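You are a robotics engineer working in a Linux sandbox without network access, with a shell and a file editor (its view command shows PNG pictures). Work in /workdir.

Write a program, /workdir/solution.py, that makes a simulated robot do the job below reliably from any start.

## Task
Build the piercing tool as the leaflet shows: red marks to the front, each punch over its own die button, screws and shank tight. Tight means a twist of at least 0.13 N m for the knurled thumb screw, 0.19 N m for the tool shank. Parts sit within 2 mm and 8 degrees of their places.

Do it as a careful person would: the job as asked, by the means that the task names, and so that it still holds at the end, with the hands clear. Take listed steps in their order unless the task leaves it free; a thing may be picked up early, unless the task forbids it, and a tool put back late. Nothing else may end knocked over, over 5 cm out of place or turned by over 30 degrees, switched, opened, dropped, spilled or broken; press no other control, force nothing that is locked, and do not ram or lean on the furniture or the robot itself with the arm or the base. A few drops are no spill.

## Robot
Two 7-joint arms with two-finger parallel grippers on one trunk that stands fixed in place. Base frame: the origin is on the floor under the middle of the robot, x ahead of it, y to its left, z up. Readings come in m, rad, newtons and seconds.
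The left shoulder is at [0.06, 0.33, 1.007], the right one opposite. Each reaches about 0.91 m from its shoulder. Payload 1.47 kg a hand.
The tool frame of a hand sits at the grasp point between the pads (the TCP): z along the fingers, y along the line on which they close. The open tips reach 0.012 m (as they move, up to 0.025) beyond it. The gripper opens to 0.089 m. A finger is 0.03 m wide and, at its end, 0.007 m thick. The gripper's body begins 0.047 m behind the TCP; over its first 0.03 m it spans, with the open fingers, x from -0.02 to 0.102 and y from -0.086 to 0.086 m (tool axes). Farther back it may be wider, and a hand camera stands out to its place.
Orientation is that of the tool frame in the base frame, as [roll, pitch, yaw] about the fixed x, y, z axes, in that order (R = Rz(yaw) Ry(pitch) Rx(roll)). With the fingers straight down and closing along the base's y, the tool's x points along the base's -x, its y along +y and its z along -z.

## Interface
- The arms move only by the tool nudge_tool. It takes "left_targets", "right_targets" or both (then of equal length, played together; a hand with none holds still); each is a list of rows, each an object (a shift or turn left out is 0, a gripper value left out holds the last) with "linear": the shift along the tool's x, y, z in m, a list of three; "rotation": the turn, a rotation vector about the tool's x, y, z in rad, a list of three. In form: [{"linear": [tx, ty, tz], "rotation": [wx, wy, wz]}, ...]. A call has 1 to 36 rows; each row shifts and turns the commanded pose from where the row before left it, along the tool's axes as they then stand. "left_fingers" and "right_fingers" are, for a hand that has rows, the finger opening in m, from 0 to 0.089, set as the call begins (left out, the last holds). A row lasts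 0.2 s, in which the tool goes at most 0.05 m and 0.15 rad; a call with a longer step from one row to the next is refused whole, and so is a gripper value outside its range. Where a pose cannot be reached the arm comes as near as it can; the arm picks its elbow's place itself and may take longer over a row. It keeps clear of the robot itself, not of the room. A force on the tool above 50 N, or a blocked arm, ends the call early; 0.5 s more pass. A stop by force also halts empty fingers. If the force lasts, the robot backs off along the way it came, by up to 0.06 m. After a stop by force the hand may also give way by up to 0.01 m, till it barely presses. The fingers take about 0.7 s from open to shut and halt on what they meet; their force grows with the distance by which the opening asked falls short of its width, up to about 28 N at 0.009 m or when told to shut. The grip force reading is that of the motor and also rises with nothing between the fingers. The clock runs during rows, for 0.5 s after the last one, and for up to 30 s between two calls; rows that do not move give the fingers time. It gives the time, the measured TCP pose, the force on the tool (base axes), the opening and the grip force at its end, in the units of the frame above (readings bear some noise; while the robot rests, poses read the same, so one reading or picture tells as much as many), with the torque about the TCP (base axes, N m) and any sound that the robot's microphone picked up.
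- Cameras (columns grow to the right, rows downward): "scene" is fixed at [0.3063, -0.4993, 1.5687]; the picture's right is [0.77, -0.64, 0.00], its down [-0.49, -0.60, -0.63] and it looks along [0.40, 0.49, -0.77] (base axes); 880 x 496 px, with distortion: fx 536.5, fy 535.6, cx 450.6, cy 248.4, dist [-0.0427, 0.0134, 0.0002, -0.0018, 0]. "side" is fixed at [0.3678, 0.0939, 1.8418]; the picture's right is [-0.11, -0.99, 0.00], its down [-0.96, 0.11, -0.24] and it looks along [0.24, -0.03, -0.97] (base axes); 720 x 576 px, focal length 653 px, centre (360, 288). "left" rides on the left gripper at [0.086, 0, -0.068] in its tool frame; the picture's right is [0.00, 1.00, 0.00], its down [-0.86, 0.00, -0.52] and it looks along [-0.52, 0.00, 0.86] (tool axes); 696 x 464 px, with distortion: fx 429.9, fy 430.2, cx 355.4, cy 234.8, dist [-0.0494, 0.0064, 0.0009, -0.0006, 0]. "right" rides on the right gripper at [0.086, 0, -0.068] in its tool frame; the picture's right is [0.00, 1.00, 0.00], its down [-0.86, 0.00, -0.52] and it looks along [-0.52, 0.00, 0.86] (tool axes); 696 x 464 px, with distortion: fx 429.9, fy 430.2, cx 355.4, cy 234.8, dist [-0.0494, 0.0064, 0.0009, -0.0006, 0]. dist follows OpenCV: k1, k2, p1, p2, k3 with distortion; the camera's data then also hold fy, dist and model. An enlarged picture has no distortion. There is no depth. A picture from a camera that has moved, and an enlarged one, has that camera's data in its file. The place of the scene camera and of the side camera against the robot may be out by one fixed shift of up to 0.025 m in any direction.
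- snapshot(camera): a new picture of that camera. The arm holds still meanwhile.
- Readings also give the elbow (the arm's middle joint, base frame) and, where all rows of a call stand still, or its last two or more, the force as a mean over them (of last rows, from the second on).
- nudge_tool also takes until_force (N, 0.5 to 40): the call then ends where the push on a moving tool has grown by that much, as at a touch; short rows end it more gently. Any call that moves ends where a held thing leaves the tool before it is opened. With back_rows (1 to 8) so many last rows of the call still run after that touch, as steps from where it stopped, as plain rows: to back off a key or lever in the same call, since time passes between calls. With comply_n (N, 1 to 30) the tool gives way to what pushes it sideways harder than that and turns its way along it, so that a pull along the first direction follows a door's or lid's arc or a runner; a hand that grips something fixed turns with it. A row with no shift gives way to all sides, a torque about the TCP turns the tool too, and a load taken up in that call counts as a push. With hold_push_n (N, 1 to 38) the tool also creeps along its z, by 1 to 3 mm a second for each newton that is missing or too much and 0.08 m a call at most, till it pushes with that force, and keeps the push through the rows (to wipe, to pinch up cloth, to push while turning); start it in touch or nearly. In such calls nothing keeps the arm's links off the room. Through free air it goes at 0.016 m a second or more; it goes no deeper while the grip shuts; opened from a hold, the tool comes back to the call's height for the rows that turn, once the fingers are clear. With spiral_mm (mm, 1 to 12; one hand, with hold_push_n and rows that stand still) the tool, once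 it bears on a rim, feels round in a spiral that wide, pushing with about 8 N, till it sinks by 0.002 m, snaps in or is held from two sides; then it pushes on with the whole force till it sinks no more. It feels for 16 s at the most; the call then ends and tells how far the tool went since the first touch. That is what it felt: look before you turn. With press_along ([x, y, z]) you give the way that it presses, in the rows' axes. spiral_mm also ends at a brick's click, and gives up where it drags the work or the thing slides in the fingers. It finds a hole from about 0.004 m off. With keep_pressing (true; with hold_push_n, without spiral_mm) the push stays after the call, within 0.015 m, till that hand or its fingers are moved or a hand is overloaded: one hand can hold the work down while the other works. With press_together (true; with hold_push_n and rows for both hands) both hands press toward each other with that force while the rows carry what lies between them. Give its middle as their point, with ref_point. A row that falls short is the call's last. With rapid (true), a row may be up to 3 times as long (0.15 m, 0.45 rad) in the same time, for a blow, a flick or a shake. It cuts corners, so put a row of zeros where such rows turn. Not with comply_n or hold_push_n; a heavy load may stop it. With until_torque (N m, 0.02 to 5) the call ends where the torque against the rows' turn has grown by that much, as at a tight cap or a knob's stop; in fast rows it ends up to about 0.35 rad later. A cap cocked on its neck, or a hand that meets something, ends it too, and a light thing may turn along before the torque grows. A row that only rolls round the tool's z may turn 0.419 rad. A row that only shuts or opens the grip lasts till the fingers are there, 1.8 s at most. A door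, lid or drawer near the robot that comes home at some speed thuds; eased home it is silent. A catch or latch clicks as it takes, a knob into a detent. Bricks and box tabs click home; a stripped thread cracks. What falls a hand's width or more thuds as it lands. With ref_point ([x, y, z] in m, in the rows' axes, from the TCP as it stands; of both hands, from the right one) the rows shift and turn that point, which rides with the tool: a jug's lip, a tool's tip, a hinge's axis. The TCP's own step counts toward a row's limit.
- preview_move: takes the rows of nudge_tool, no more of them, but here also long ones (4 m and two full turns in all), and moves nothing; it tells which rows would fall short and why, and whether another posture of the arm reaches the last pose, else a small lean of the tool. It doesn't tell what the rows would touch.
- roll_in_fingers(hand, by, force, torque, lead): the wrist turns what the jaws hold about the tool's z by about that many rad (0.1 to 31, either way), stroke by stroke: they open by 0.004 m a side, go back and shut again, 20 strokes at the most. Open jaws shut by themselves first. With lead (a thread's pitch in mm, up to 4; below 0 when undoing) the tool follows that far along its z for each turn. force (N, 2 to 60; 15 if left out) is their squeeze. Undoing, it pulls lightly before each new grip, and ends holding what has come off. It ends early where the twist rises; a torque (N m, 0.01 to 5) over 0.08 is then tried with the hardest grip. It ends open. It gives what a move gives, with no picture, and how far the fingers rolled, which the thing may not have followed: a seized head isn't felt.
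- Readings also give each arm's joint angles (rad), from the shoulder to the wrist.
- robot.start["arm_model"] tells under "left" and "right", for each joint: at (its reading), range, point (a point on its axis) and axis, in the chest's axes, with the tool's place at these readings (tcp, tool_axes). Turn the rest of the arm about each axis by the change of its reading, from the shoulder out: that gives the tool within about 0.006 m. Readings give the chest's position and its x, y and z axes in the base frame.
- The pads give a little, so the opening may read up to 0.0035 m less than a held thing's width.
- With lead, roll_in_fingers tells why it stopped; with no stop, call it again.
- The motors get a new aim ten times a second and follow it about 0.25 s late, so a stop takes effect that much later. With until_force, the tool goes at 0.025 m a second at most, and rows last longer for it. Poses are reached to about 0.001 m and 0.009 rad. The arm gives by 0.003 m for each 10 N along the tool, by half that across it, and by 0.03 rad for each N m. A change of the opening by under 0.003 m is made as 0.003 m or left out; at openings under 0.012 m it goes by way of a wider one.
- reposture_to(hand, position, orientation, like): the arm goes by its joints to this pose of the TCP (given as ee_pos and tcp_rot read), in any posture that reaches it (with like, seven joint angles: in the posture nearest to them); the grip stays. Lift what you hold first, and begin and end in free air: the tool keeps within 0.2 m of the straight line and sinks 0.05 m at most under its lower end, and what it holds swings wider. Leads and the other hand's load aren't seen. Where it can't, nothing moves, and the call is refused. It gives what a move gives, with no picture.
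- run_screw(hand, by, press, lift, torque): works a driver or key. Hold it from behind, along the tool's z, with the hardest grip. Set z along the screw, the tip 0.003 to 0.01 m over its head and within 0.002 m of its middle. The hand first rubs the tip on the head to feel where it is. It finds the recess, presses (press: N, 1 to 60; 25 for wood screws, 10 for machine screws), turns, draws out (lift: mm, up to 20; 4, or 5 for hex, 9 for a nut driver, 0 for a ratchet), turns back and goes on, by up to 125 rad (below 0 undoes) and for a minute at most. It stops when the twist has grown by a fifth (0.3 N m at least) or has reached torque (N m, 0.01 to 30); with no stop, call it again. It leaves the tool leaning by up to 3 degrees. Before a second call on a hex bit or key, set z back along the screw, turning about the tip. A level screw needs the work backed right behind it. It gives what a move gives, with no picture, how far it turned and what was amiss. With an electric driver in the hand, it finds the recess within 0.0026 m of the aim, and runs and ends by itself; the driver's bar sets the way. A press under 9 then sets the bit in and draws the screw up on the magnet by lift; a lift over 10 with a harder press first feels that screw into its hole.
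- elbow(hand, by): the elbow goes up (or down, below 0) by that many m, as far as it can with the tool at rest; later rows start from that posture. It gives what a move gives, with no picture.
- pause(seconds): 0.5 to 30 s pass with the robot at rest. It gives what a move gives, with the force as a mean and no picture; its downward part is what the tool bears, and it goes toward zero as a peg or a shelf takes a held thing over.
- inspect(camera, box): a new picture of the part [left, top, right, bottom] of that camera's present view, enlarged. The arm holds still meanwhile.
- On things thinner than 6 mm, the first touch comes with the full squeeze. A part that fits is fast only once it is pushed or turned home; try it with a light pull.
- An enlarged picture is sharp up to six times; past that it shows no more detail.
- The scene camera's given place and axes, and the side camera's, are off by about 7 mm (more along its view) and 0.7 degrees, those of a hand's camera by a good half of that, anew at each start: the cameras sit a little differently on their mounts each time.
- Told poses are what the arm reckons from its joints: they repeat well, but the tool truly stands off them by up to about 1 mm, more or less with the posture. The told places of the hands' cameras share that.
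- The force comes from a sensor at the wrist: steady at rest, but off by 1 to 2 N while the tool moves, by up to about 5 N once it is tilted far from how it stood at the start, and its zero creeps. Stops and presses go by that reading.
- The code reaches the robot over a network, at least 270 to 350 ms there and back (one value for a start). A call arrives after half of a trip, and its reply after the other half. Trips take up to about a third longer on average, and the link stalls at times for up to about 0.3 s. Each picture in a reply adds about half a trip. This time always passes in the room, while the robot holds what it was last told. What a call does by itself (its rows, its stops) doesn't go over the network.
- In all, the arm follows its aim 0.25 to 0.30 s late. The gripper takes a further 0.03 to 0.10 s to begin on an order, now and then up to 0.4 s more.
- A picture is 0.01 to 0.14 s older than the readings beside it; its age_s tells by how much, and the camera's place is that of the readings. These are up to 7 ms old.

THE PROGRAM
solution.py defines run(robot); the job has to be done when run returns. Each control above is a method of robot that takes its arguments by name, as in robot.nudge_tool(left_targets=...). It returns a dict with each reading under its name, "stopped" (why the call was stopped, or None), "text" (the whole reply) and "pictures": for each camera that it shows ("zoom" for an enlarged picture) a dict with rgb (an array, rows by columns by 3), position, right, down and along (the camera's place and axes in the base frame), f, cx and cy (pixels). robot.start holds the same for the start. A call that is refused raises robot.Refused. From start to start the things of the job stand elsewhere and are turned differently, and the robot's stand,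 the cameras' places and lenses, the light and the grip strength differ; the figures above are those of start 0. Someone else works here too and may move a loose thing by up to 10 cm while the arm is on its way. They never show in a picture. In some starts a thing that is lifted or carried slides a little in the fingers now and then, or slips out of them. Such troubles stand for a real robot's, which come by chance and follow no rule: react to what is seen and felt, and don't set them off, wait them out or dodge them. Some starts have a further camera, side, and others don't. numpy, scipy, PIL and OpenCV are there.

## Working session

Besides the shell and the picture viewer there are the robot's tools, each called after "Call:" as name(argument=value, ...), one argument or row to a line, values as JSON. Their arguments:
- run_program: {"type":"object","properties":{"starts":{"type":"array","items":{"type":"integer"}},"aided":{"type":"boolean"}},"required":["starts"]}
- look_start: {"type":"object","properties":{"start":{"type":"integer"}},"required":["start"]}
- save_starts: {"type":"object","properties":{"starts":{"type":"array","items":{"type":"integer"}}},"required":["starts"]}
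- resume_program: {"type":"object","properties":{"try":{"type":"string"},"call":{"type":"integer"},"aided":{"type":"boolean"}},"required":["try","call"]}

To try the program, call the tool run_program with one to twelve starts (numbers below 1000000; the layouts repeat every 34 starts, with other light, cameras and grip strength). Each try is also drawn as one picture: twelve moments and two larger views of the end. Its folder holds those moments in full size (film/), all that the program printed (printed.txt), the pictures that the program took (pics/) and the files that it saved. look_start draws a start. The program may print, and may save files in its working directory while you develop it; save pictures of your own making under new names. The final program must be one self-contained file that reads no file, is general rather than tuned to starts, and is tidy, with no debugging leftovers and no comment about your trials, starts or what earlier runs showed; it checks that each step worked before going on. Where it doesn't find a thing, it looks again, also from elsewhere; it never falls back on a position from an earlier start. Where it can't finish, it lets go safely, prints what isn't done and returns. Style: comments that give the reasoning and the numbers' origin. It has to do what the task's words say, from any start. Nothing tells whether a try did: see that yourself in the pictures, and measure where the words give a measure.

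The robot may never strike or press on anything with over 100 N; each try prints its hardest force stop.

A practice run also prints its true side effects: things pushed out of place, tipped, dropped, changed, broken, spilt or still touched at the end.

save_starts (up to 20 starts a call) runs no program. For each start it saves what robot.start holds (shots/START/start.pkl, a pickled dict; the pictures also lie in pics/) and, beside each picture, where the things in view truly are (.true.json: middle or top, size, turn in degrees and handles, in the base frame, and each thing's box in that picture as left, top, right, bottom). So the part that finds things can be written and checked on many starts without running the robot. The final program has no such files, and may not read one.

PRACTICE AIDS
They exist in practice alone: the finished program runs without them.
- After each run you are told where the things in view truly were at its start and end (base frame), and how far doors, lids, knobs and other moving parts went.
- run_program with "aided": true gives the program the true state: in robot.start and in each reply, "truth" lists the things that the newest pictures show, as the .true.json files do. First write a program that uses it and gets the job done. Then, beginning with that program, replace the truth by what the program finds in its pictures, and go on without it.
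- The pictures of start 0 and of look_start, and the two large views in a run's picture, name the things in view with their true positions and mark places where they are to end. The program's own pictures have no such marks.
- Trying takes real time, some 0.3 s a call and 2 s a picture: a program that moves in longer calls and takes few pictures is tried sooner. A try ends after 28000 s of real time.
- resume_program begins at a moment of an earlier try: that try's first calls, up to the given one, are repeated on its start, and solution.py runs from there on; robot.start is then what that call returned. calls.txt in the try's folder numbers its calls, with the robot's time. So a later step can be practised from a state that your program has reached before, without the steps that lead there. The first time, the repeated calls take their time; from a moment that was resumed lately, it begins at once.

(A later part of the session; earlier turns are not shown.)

View /workdir/runs/002_start0/film.png

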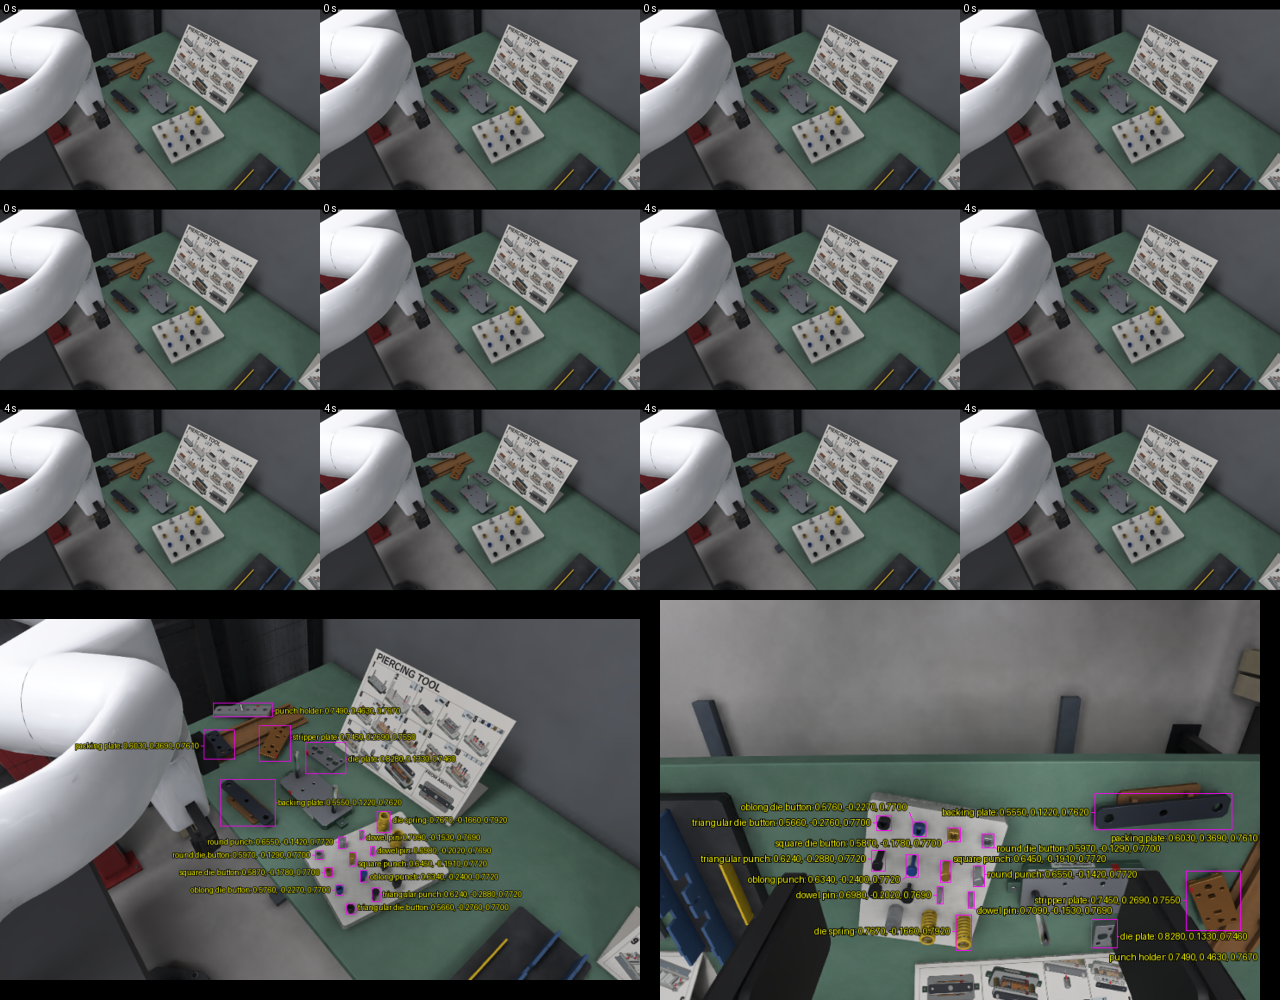

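View /workdir/runs/002_start0/pics/001_zoom.png

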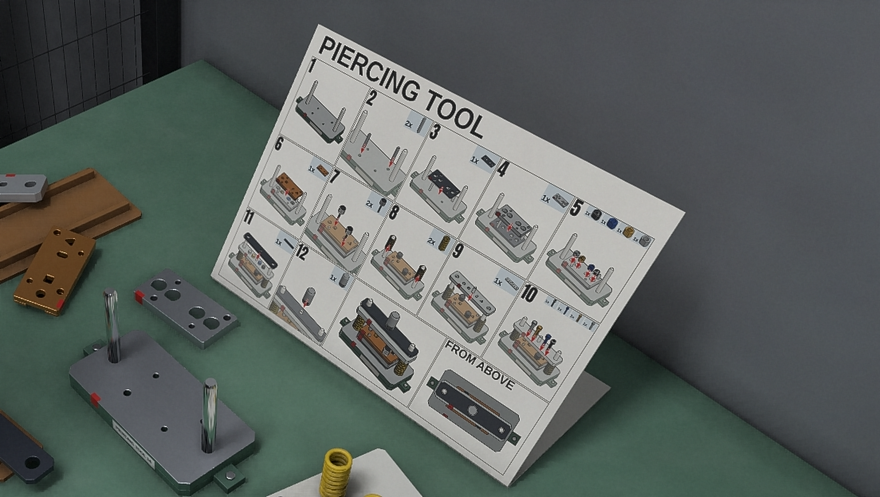

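View /workdir/runs/002_start0/pics/003_zoom.png

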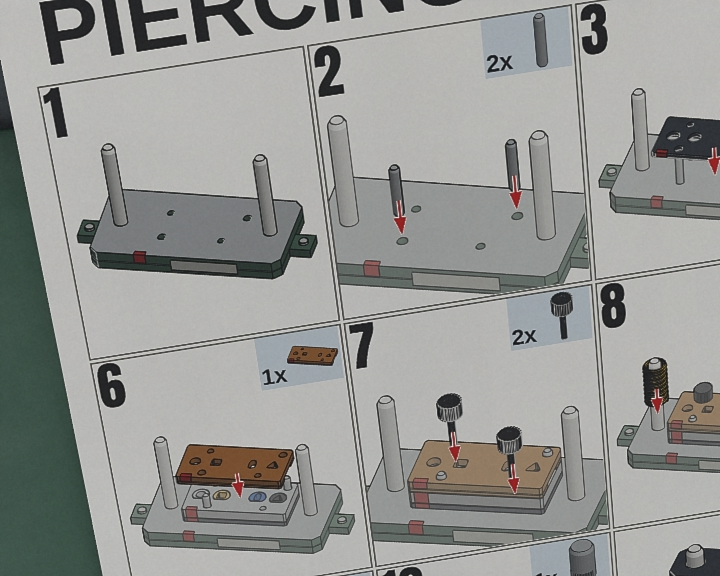

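View /workdir/runs/002_start0/pics/004_zoom.png

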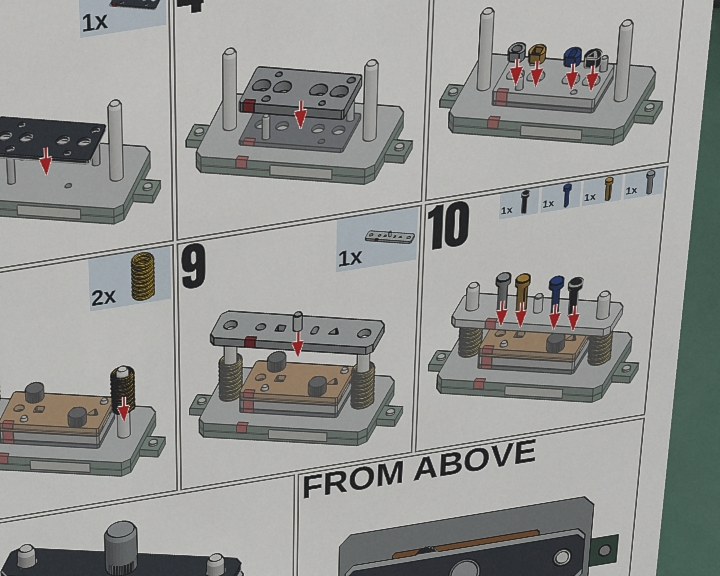

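View /workdir/runs/002_start0/pics/005_zoom.png

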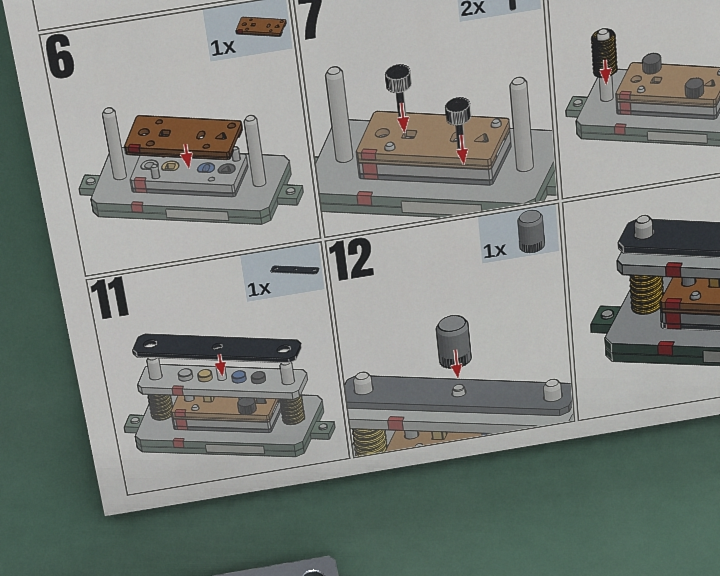

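View /workdir/runs/002_start0/pics/006_zoom.png

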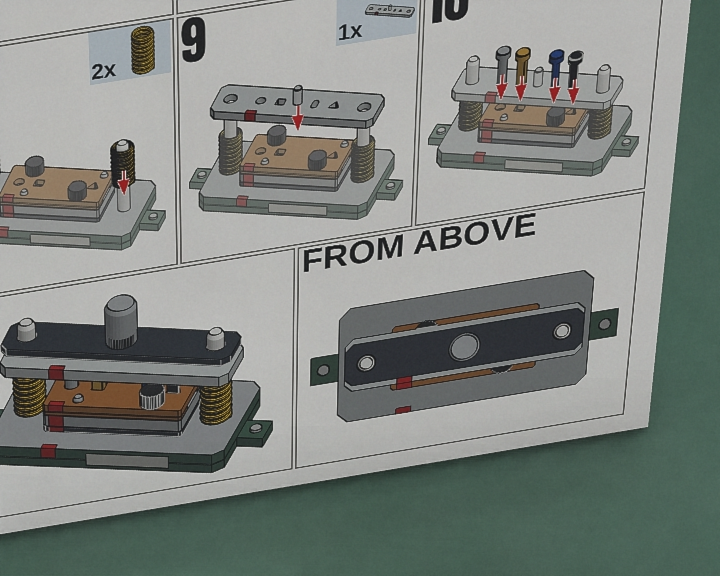

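View /workdir/runs/002_start0/pics/007_zoom.png

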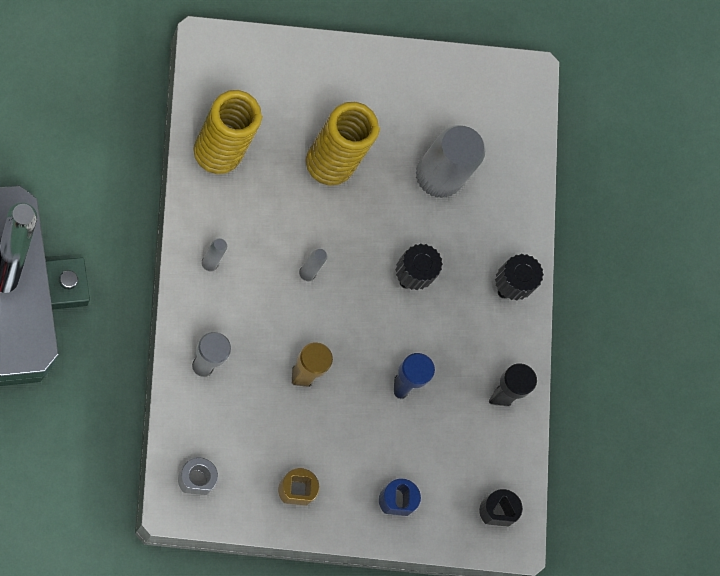

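View /workdir/runs/002_start0/pics/008_zoom.png

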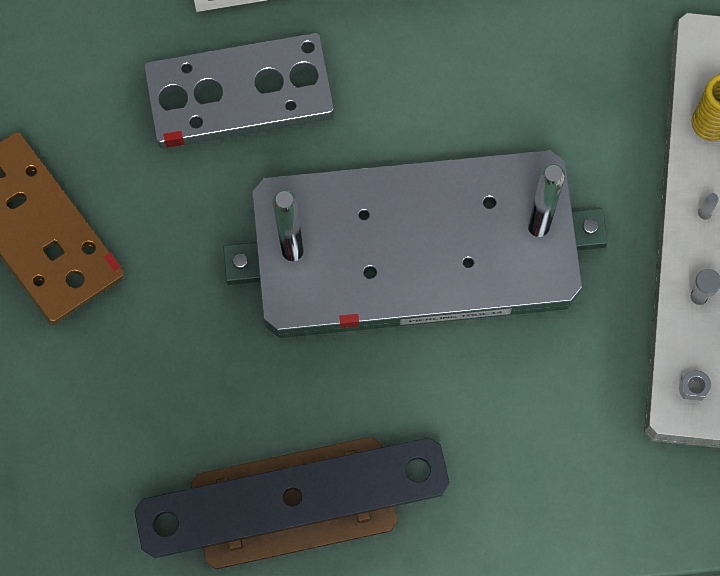

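View /workdir/runs/002_start0/pics/009_zoom.png

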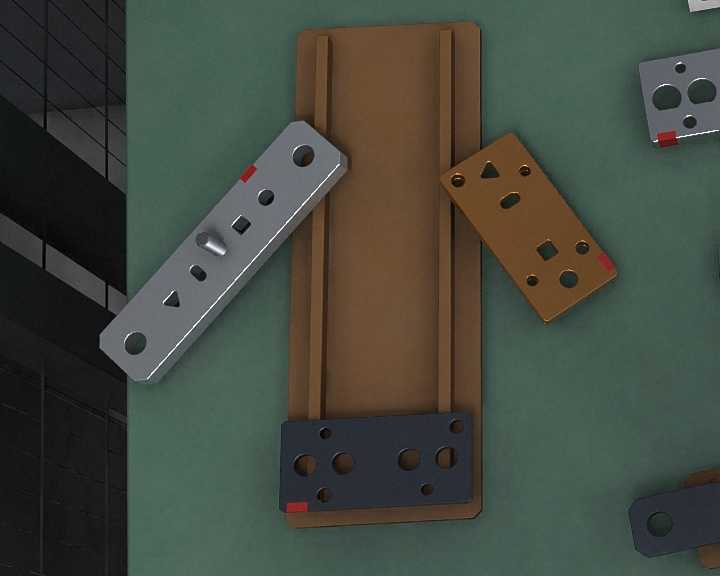

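```bash
cd /workdir; cat > /tmp/m.py <<'EOF'
import pickle, numpy as np, cv2, glob
ims=[]
for s in range(17):
    d=pickle.load(open(f'shots/{s}/start.pkl','rb'))
    print(s, list(d['pictures'].keys()), d['left_ee_pos'], d['right_ee_pos'], d['chest position'], {k:v['rgb'].shape for k,v in d['pictures'].items()})
    import json
    th={}
    for f in glob.glob(f'shots/{s}/pics/*.true.json'):
        for t in json.load(open(f))['things']:
            th[(t['name'],tuple(t['centre']))]=t
    for t in th.values():
        if 'plate' in t['name'] or 'holder' in t['name'] or 'round' in t['name'] or not any(k in t['name'] for k in ['punch','button','dowel','spring']):
            print('    ',t['name'],t['centre'],t['size'],t['yaw'],t['tilt'],t['foot_top_z'])
EOF
python3 /tmp/m.py
```

```text
0 ['scene', 'right', 'left', 'side'] [0.3693, 0.1308, 1.1253] [0.358, -0.1584, 1.1392] [0.0, -0.0, 1.007] {'scene': (496, 880, 3), 'right': (464, 696, 3), 'left': (464, 696, 3), 'side': (576, 720, 3)}
     packing plate [0.603, 0.369, 0.761] [0.116, 0.056, 0.006] -93.0 0 [0.758, 0.764]
     die plate [0.828, 0.133, 0.746] [0.116, 0.056, 0.013] -85.0 0 [0.74, 0.753]
     stripper plate [0.745, 0.269, 0.755] [0.116, 0.056, 0.012] 31.0 10 [0.74, 0.771]
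     punch holder [0.749, 0.463, 0.767] [0.19, 0.046, 0.034] 134.0 8 [0.738, 0.796]
     backing plate [0.555, 0.122, 0.762] [0.19, 0.036, 0.008] -84.0 0 [0.758, 0.766]
     round die button [0.597, -0.129, 0.77] [0.018, 0.016, 0.013] -102.0 0 [0.764, 0.777]
     round punch [0.655, -0.142, 0.772] [0.016, 0.016, 0.052] -102.0 0 [0.746, 0.798]
1 ['scene', 'right', 'left', 'side'] [0.3704, 0.1277, 1.0945] [0.3393, -0.1961, 1.1271] [0.0001, 0.0001, 1.0071] {'scene': (496, 880, 3), 'right': (464, 696, 3), 'left': (464, 696, 3), 'side': (576, 720, 3)}
     packing plate [0.606, 0.338, 0.761] [0.116, 0.056, 0.006] -82.0 0 [0.758, 0.764]
     die plate [0.716, 0.183, 0.751] [0.116, 0.056, 0.013] -15.0 11 [0.74, 0.763]
     stripper plate [0.692, 0.391, 0.764] [0.116, 0.056, 0.012] 72.0 0 [0.758, 0.77]
     punch holder [0.86, 0.43, 0.773] [0.19, 0.046, 0.034] -91.0 10 [0.74, 0.807]
     backing plate [0.592, 0.109, 0.762] [0.19, 0.036, 0.008] -79.0 0 [0.758, 0.766]
     round die button [0.585, -0.17, 0.77] [0.018, 0.016, 0.013] -94.0 0 [0.764, 0.777]
     round punch [0.644, -0.174, 0.772] [0.016, 0.016, 0.052] -94.0 0 [0.746, 0.798]
2 ['scene', 'right', 'left', 'side'] [0.4394, 0.1451, 1.0441] [0.4098, -0.2146, 1.0946] [-0.0, 0.0001, 1.0071] {'scene': (496, 880, 3), 'right': (464, 696, 3), 'left': (464, 696, 3), 'side': (576, 720, 3)}
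     packing plate [0.606, 0.336, 0.761] [0.116, 0.056, 0.006] -74.0 0 [0.758, 0.764]
     die plate [0.688, 0.36, 0.764] [0.116, 0.056, 0.013] -74.0 0 [0.758, 0.771]
     stripper plate [0.771, 0.385, 0.764] [0.116, 0.056, 0.012] -74.0 0 [0.758, 0.77]
     punch holder [0.861, 0.447, 0.775] [0.19, 0.046, 0.034] 118.0 0 [0.758, 0.792]
     backing plate [0.568, 0.138, 0.762] [0.19, 0.036, 0.008] -83.0 0 [0.758, 0.766]
     round die button [0.614, -0.127, 0.77] [0.018, 0.016, 0.013] -102.0 0 [0.764, 0.777]
     round punch [0.671, -0.139, 0.772] [0.016, 0.016, 0.052] -102.0 0 [0.746, 0.798]
3 ['scene', 'right', 'left', 'side'] [0.4282, 0.176, 1.0346] [0.3398, -0.6166, 1.103] [-0.0001, 0.0, 1.0069] {'scene': (496, 880, 3), 'right': (464, 696, 3), 'left': (464, 696, 3), 'side': (576, 720, 3)}
     packing plate [0.551, 0.335, 0.761] [0.116, 0.056, 0.006] -86.0 0 [0.758, 0.764]
     die plate [0.637, 0.34, 0.764] [0.116, 0.056, 0.013] -86.0 0 [0.758, 0.771]
     stripper plate [0.784, 0.365, 0.764] [0.116, 0.056, 0.012] 118.0 0 [0.758, 0.77]
     punch holder [0.771, 0.212, 0.757] [0.19, 0.046, 0.034] 15.0 0 [0.74, 0.774]
     backing plate [0.572, 0.155, 0.762] [0.19, 0.036, 0.008] -124.0 0 [0.758, 0.766]
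     round die button [0.566, -0.137, 0.77] [0.018, 0.016, 0.013] -96.0 0 [0.764, 0.777]
     round punch [0.625, -0.144, 0.772] [0.016, 0.016, 0.052] -96.0 0 [0.746, 0.798]
4 ['scene', 'right', 'left', 'side'] [0.36, 0.1545, 1.1078] [0.4193, -0.1954, 1.0599] [0.0002, 0.0002, 1.0071] {'scene': (496, 880, 3), 'right': (464, 696, 3), 'left': (464, 696, 3), 'side': (576, 720, 3)}
     packing plate [0.557, 0.35, 0.761] [0.116, 0.056, 0.006] -90.0 0 [0.758, 0.764]
     die plate [0.643, 0.35, 0.764] [0.116, 0.056, 0.013] -90.0 0 [0.758, 0.771]
     stripper plate [0.729, 0.349, 0.764] [0.116, 0.056, 0.012] -90.0 0 [0.758, 0.77]
     punch holder [0.825, 0.323, 0.775] [0.19, 0.046, 0.034] 75.0 0 [0.758, 0.792]
     backing plate [0.553, 0.135, 0.762] [0.19, 0.036, 0.008] -94.0 0 [0.758, 0.766]
     round die button [0.592, -0.022, 0.77] [0.018, 0.016, 0.013] -104.0 0 [0.764, 0.777]
     round punch [0.65, -0.036, 0.772] [0.016, 0.016, 0.052] -104.0 0 [0.746, 0.798]
5 ['scene', 'right', 'left', 'side'] [0.3705, 0.1249, 1.1119] [0.3432, -0.1876, 1.1408] [0.0, 0.0002, 1.007] {'scene': (496, 880, 3), 'right': (464, 696, 3), 'left': (464, 696, 3), 'side': (576, 720, 3)}
     packing plate [0.597, 0.36, 0.761] [0.116, 0.056, 0.006] -89.0 0 [0.758, 0.764]
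     die plate [0.683, 0.362, 0.764] [0.116, 0.056, 0.013] -89.0 0 [0.758, 0.771]
     stripper plate [0.783, 0.309, 0.761] [0.116, 0.056, 0.012] -62.0 14 [0.74, 0.783]
     punch holder [0.899, 0.406, 0.769] [0.19, 0.046, 0.034] -98.0 25 [0.74, 0.798]
     backing plate [0.588, 0.135, 0.762] [0.19, 0.036, 0.008] -107.0 0 [0.758, 0.766]
     round die button [0.625, -0.141, 0.77] [0.018, 0.016, 0.013] -117.0 0 [0.764, 0.777]
     round punch [0.678, -0.167, 0.772] [0.016, 0.016, 0.052] -117.0 0 [0.746, 0.798]
6 ['scene', 'right', 'left', 'side'] [0.3787, 0.0985, 1.0899] [0.3769, -0.2683, 1.1062] [-0.0001, 0.0, 1.0069] {'scene': (496, 880, 3), 'right': (464, 696, 3), 'left': (464, 696, 3), 'side': (576, 720, 3)}
     packing plate [0.572, 0.272, 0.761] [0.116, 0.056, 0.006] -77.0 0 [0.758, 0.764]
     die plate [0.704, 0.209, 0.761] [0.116, 0.056, 0.013] -55.0 4 [0.75, 0.772]
     stripper plate [0.816, 0.075, 0.746] [0.116, 0.056, 0.012] 104.0 0 [0.74, 0.752]
     punch holder [0.895, 0.391, 0.761] [0.19, 0.046, 0.034] -136.0 3 [0.74, 0.783]
     backing plate [0.556, 0.035, 0.762] [0.19, 0.036, 0.008] -76.0 0 [0.758, 0.766]
     round die button [0.574, -0.253, 0.77] [0.018, 0.016, 0.013] -68.0 0 [0.764, 0.777]
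     round punch [0.629, -0.231, 0.772] [0.016, 0.016, 0.052] -68.0 0 [0.746, 0.798]
7 ['scene', 'right', 'left', 'side'] [0.3802, 0.0941, 1.0675] [0.3197, -0.6349, 1.0462] [-0.0, 0.0001, 1.007] {'scene': (496, 880, 3), 'right': (464, 696, 3), 'left': (464, 696, 3), 'side': (576, 720, 3)}
     packing plate [0.587, 0.331, 0.761] [0.116, 0.056, 0.006] -86.0 0 [0.758, 0.764]
     die plate [0.658, 0.192, 0.746] [0.116, 0.056, 0.013] -82.0 0 [0.74, 0.753]
     stripper plate [0.784, 0.21, 0.746] [0.116, 0.056, 0.012] 166.0 0 [0.74, 0.752]
     punch holder [0.925, 0.36, 0.761] [0.19, 0.046, 0.034] 14.0 2 [0.74, 0.783]
     backing plate [0.574, -0.011, 0.762] [0.19, 0.036, 0.008] -74.0 0 [0.758, 0.766]
     round die button [0.605, -0.166, 0.77] [0.018, 0.016, 0.013] -99.0 0 [0.764, 0.777]
     round punch [0.663, -0.176, 0.772] [0.016, 0.016, 0.052] -99.0 0 [0.746, 0.798]
8 ['scene', 'right', 'left', 'side'] [0.3593, 0.1554, 1.093] [0.4404, -0.6789, 1.0109] [-0.0002, -0.0, 1.0073] {'scene': (496, 880, 3), 'right': (464, 696, 3), 'left': (464, 696, 3), 'side': (576, 720, 3)}
     packing plate [0.553, 0.427, 0.761] [0.116, 0.056, 0.006] -98.0 0 [0.758, 0.764]
     die plate [0.638, 0.414, 0.764] [0.116, 0.056, 0.013] -98.0 0 [0.758, 0.771]
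     stripper plate [0.891, 0.412, 0.746] [0.116, 0.056, 0.012] 90.0 0 [0.74, 0.752]
     punch holder [0.74, 0.471, 0.771] [0.19, 0.046, 0.034] 75.0 9 [0.74, 0.803]
     backing plate [0.561, 0.101, 0.762] [0.19, 0.036, 0.008] -82.0 0 [0.758, 0.766]
     round die button [0.596, -0.134, 0.77] [0.018, 0.016, 0.013] -84.0 0 [0.764, 0.777]
     round punch [0.655, -0.128, 0.772] [0.016, 0.016, 0.052] -84.0 0 [0.746, 0.798]
9 ['scene', 'right', 'left', 'side'] [0.3663, 0.1386, 1.1356] [0.3765, -0.2692, 1.1216] [-0.0001, 0.0, 1.0069] {'scene': (496, 880, 3), 'right': (464, 696, 3), 'left': (464, 696, 3), 'side': (576, 720, 3)}
     packing plate [0.663, 0.326, 0.761] [0.116, 0.056, 0.006] -96.0 0 [0.758, 0.764]
     die plate [0.749, 0.317, 0.764] [0.116, 0.056, 0.013] -96.0 0 [0.758, 0.771]
     stripper plate [0.818, 0.277, 0.763] [0.116, 0.056, 0.012] -95.0 11 [0.746, 0.781]
     punch holder [0.741, 0.125, 0.762] [0.19, 0.046, 0.034] 180.0 14 [0.74, 0.784]
     backing plate [0.562, 0.032, 0.762] [0.19, 0.036, 0.008] -88.0 0 [0.758, 0.766]
     round die button [0.588, -0.182, 0.77] [0.018, 0.016, 0.013] -95.0 0 [0.764, 0.777]
     round punch [0.647, -0.187, 0.772] [0.016, 0.016, 0.052] -95.0 0 [0.746, 0.798]
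10 ['scene', 'right', 'left', 'side'] [0.3603, 0.153, 1.1326] [0.3442, -0.612, 1.1262] [0.0, 0.0001, 1.0071] {'scene': (496, 880, 3), 'right': (464, 696, 3), 'left': (464, 696, 3), 'side': (576, 720, 3)}
     packing plate [0.565, 0.45, 0.761] [0.116, 0.056, 0.006] -101.0 0 [0.758, 0.764]
     die plate [0.649, 0.368, 0.76] [0.116, 0.056, 0.013] 82.0 13 [0.74, 0.78]
     stripper plate [0.753, 0.325, 0.757] [0.116, 0.056, 0.012] 59.0 10 [0.74, 0.773]
     punch holder [0.873, 0.421, 0.766] [0.19, 0.046, 0.034] 84.0 28 [0.74, 0.792]
     backing plate [0.572, 0.1, 0.762] [0.19, 0.036, 0.008] -85.0 0 [0.758, 0.766]
     round die button [0.567, -0.166, 0.77] [0.018, 0.016, 0.013] -89.0 0 [0.764, 0.777]
     round punch [0.626, -0.165, 0.772] [0.016, 0.016, 0.052] -89.0 0 [0.746, 0.798]
11 ['scene', 'right', 'left', 'side'] [0.3699, 0.1282, 1.1358] [0.3186, -0.636, 1.1239] [0.0, -0.0001, 1.007] {'scene': (496, 880, 3), 'right': (464, 696, 3), 'left': (464, 696, 3), 'side': (576, 720, 3)}
     packing plate [0.603, 0.395, 0.761] [0.116, 0.056, 0.006] -105.0 0 [0.758, 0.764]
     die plate [0.704, 0.193, 0.746] [0.116, 0.056, 0.013] -22.0 0 [0.74, 0.753]
     stripper plate [0.796, 0.437, 0.755] [0.116, 0.056, 0.012] -44.0 11 [0.74, 0.771]
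     punch holder [0.827, 0.147, 0.757] [0.19, 0.046, 0.034] 90.0 0 [0.74, 0.774]
     backing plate [0.572, 0.008, 0.762] [0.19, 0.036, 0.008] -119.0 0 [0.758, 0.766]
     round die button [0.569, -0.204, 0.77] [0.018, 0.016, 0.013] -96.0 0 [0.764, 0.777]
     round punch [0.628, -0.21, 0.772] [0.016, 0.016, 0.052] -96.0 0 [0.746, 0.798]
12 ['scene', 'right', 'left', 'side'] [0.4282, 0.1768, 1.0582] [0.3509, -0.1737, 1.1401] [-0.0, -0.0001, 1.0071] {'scene': (496, 880, 3), 'right': (464, 696, 3), 'left': (464, 696, 3), 'side': (576, 720, 3)}
     packing plate [0.635, 0.375, 0.761] [0.116, 0.056, 0.006] -100.0 0 [0.758, 0.764]
     die plate [0.719, 0.36, 0.764] [0.116, 0.056, 0.013] -100.0 0 [0.758, 0.771]
     stripper plate [0.784, 0.278, 0.758] [0.116, 0.056, 0.012] -102.0 12 [0.74, 0.777]
     punch holder [0.898, 0.349, 0.77] [0.19, 0.046, 0.034] 170.0 21 [0.746, 0.795]
     backing plate [0.621, 0.147, 0.762] [0.19, 0.036, 0.008] -119.0 0 [0.758, 0.766]
     round die button [0.62, -0.125, 0.77] [0.018, 0.016, 0.013] -115.0 0 [0.764, 0.777]
     round punch [0.673, -0.15, 0.772] [0.016, 0.016, 0.052] -115.0 0 [0.746, 0.798]
13 ['scene', 'right', 'left', 'side'] [0.4596, 0.1966, 1.0555] [0.3668, -0.1384, 1.1235] [0.0001, -0.0001, 1.007] {'scene': (496, 880, 3), 'right': (464, 696, 3), 'left': (464, 696, 3), 'side': (576, 720, 3)}
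     packing plate [0.602, 0.43, 0.761] [0.116, 0.056, 0.006] -92.0 0 [0.758, 0.764]
     die plate [0.688, 0.427, 0.764] [0.116, 0.056, 0.013] -92.0 0 [0.758, 0.771]
     stripper plate [0.774, 0.424, 0.764] [0.116, 0.056, 0.012] -92.0 0 [0.758, 0.77]
     punch holder [0.758, 0.284, 0.757] [0.19, 0.046, 0.034] -18.0 0 [0.74, 0.774]
     backing plate [0.596, 0.09, 0.762] [0.19, 0.036, 0.008] -93.0 0 [0.758, 0.766]
     round die button [0.563, -0.106, 0.77] [0.018, 0.016, 0.013] -85.0 0 [0.764, 0.777]
     round punch [0.622, -0.1, 0.772] [0.016, 0.016, 0.052] -85.0 0 [0.746, 0.798]
14 ['scene', 'right', 'left', 'side'] [0.3698, 0.1286, 1.1245] [0.3303, -0.6255, 1.0708] [-0.0001, 0.0, 1.0069] {'scene': (496, 880, 3), 'right': (464, 696, 3), 'left': (464, 696, 3), 'side': (576, 720, 3)}
     packing plate [0.571, 0.391, 0.761] [0.116, 0.056, 0.006] -97.0 0 [0.758, 0.764]
     die plate [0.647, 0.195, 0.746] [0.116, 0.056, 0.013] -105.0 0 [0.74, 0.753]
     stripper plate [0.742, 0.37, 0.764] [0.116, 0.056, 0.012] -97.0 0 [0.758, 0.77]
     punch holder [0.816, 0.31, 0.774] [0.19, 0.046, 0.034] 87.0 10 [0.74, 0.809]
     backing plate [0.551, 0.12, 0.762] [0.19, 0.036, 0.008] -98.0 0 [0.758, 0.766]
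     round die button [0.568, -0.241, 0.77] [0.018, 0.016, 0.013] -67.0 0 [0.764, 0.777]
     round punch [0.623, -0.219, 0.772] [0.016, 0.016, 0.052] -67.0 0 [0.746, 0.798]
15 ['scene', 'right', 'left', 'side'] [0.3755, 0.1113, 1.1331] [0.3705, -0.2778, 1.1376] [-0.0, 0.0, 1.0069] {'scene': (496, 880, 3), 'right': (464, 696, 3), 'left': (464, 696, 3), 'side': (576, 720, 3)}
     packing plate [0.541, 0.32, 0.761] [0.116, 0.056, 0.006] -91.0 0 [0.758, 0.764]
     die plate [0.8, 0.207, 0.75] [0.116, 0.056, 0.013] 66.0 3 [0.74, 0.76]
     stripper plate [0.662, 0.135, 0.746] [0.116, 0.056, 0.012] 21.0 0 [0.74, 0.752]
     punch holder [0.761, 0.392, 0.77] [0.19, 0.046, 0.034] 47.0 9 [0.739, 0.801]
     backing plate [0.544, -0.019, 0.762] [0.19, 0.036, 0.008] -96.0 0 [0.758, 0.766]
     round die button [0.585, -0.199, 0.77] [0.018, 0.016, 0.013] -97.0 0 [0.764, 0.777]
     round punch [0.644, -0.206, 0.772] [0.016, 0.016, 0.052] -97.0 0 [0.746, 0.798]
16 ['scene', 'right', 'left', 'side'] [0.4454, 0.1259, 1.0491] [0.3457, -0.1855, 1.1042] [0.0, -0.0, 1.007] {'scene': (496, 880, 3), 'right': (464, 696, 3), 'left': (464, 696, 3), 'side': (576, 720, 3)}
     packing plate [0.548, 0.29, 0.761] [0.116, 0.056, 0.006] -82.0 0 [0.758, 0.764]
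     die plate [0.627, 0.381, 0.758] [0.116, 0.056, 0.013] -78.0 11 [0.74, 0.776]
     stripper plate [0.715, 0.198, 0.756] [0.116, 0.056, 0.012] 68.0 4 [0.746, 0.766]
     punch holder [0.869, 0.366, 0.77] [0.19, 0.046, 0.034] 10.0 8 [0.74, 0.799]
     backing plate [0.548, 0.077, 0.762] [0.19, 0.036, 0.008] -86.0 0 [0.758, 0.766]
     round die button [0.59, -0.101, 0.77] [0.018, 0.016, 0.013] -107.0 0 [0.764, 0.777]
     round punch [0.647, -0.118, 0.772] [0.016, 0.016, 0.052] -107.0 0 [0.746, 0.798]
```

```bash
cd /workdir; mkdir -p v; cat > /tmp/m.py <<'EOF'
import pickle, numpy as np, cv2, glob
# rectified top views of the table at z=0.76
def proj(p,P):
    d=P-p['position']; x=d@p['right']; y=d@p['down']; z=d@p['along']
    x=x/z;y=y/z
    if 'dist' in p:
        k1,k2,p1,p2,k3=p['dist']; r2=x*x+y*y; s=1+k1*r2+k2*r2*r2
        x,y=x*s+2*p1*x*y+p2*(r2+2*x*x), y*s+p1*(r2+2*y*y)+2*p2*x*y
    return np.stack([p['cx']+p['f']*x,p['cy']+p.get('fy',p['f'])*y],-1)
ims=[]
for s in range(17):
    d=pickle.load(open(f'shots/{s}/start.pkl','rb'))
    p=d['pictures']['side']
    X,Y=np.meshgrid(np.linspace(1.05,0.42,380),np.linspace(0.62,-0.48,660),indexing='ij')
    uv=proj(p,np.stack([X,Y,0*X+0.755],-1)).astype(np.float32)
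    im=cv2.remap(p['rgb'],uv[...,0],uv[...,1],cv2.INTER_CUBIC)
    cv2.putText(im,str(s),(5,25),0,0.9,(255,255,0),2)
    ims.append(im[...,::-1])
    print(s,np.round(p['position'],2),np.round(d['pictures']['scene']['position'],2), p['f'], d['pictures']['left']['f'])
ims.append(ims[0]*0)
for k in range(3):
    g=ims[k*6:k*6+6]
    cv2.imwrite(f'v/top{k}.png',np.vstack([np.hstack(g[i*2:i*2+2]) for i in range(3)]))
EOF
python3 /tmp/m.py
```

```text
0 [0.37 0.09 1.84] [ 0.31 -0.5   1.57] 653.2 429.9
1 [0.4  0.15 1.87] [ 0.44 -0.63  1.54] 655.3 429.9
2 [ 0.43 -0.03  1.89] [ 0.39 -0.57  1.6 ] 764.9 429.9
3 [0.34 0.19 1.9 ] [ 0.5  -0.89  1.6 ] 618.7 429.9
4 [0.36 0.15 1.77] [ 0.94 -0.75  1.74] 720.4 429.9
5 [0.29 0.17 1.84] [ 0.2  -0.58  1.99] 694.6 429.9
6 [ 0.32 -0.29  2.21] [ 0.31 -0.62  1.62] 791.3 429.9
7 [0.23 0.23 2.25] [ 0.26 -0.73  1.72] 791.3 429.9
8 [0.25 0.07 1.96] [ 0.16 -0.53  1.81] 788.5 429.9
9 [ 0.33 -0.16  1.76] [ 0.61 -0.75  1.38] 773.4 429.9
10 [0.2  0.06 1.94] [ 0.24 -0.79  2.11] 732.9 429.9
11 [0.43 0.26 1.96] [ 0.15 -0.59  1.77] 466.9 429.9
12 [0.42 0.14 1.82] [ 0.27 -0.43  1.61] 589.9 429.9
13 [0.42 0.25 1.8 ] [ 0.42 -0.62  1.39] 584.3 429.9
14 [ 0.41 -0.01  1.96] [ 0.41 -0.95  1.49] 736.1 429.9
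15 [ 0.4  -0.17  1.84] [ 0.04 -0.99  2.16] 741.3 429.9
16 [0.43 0.11 1.83] [ 0.71 -0.7   1.42] 777.6 429.9
```

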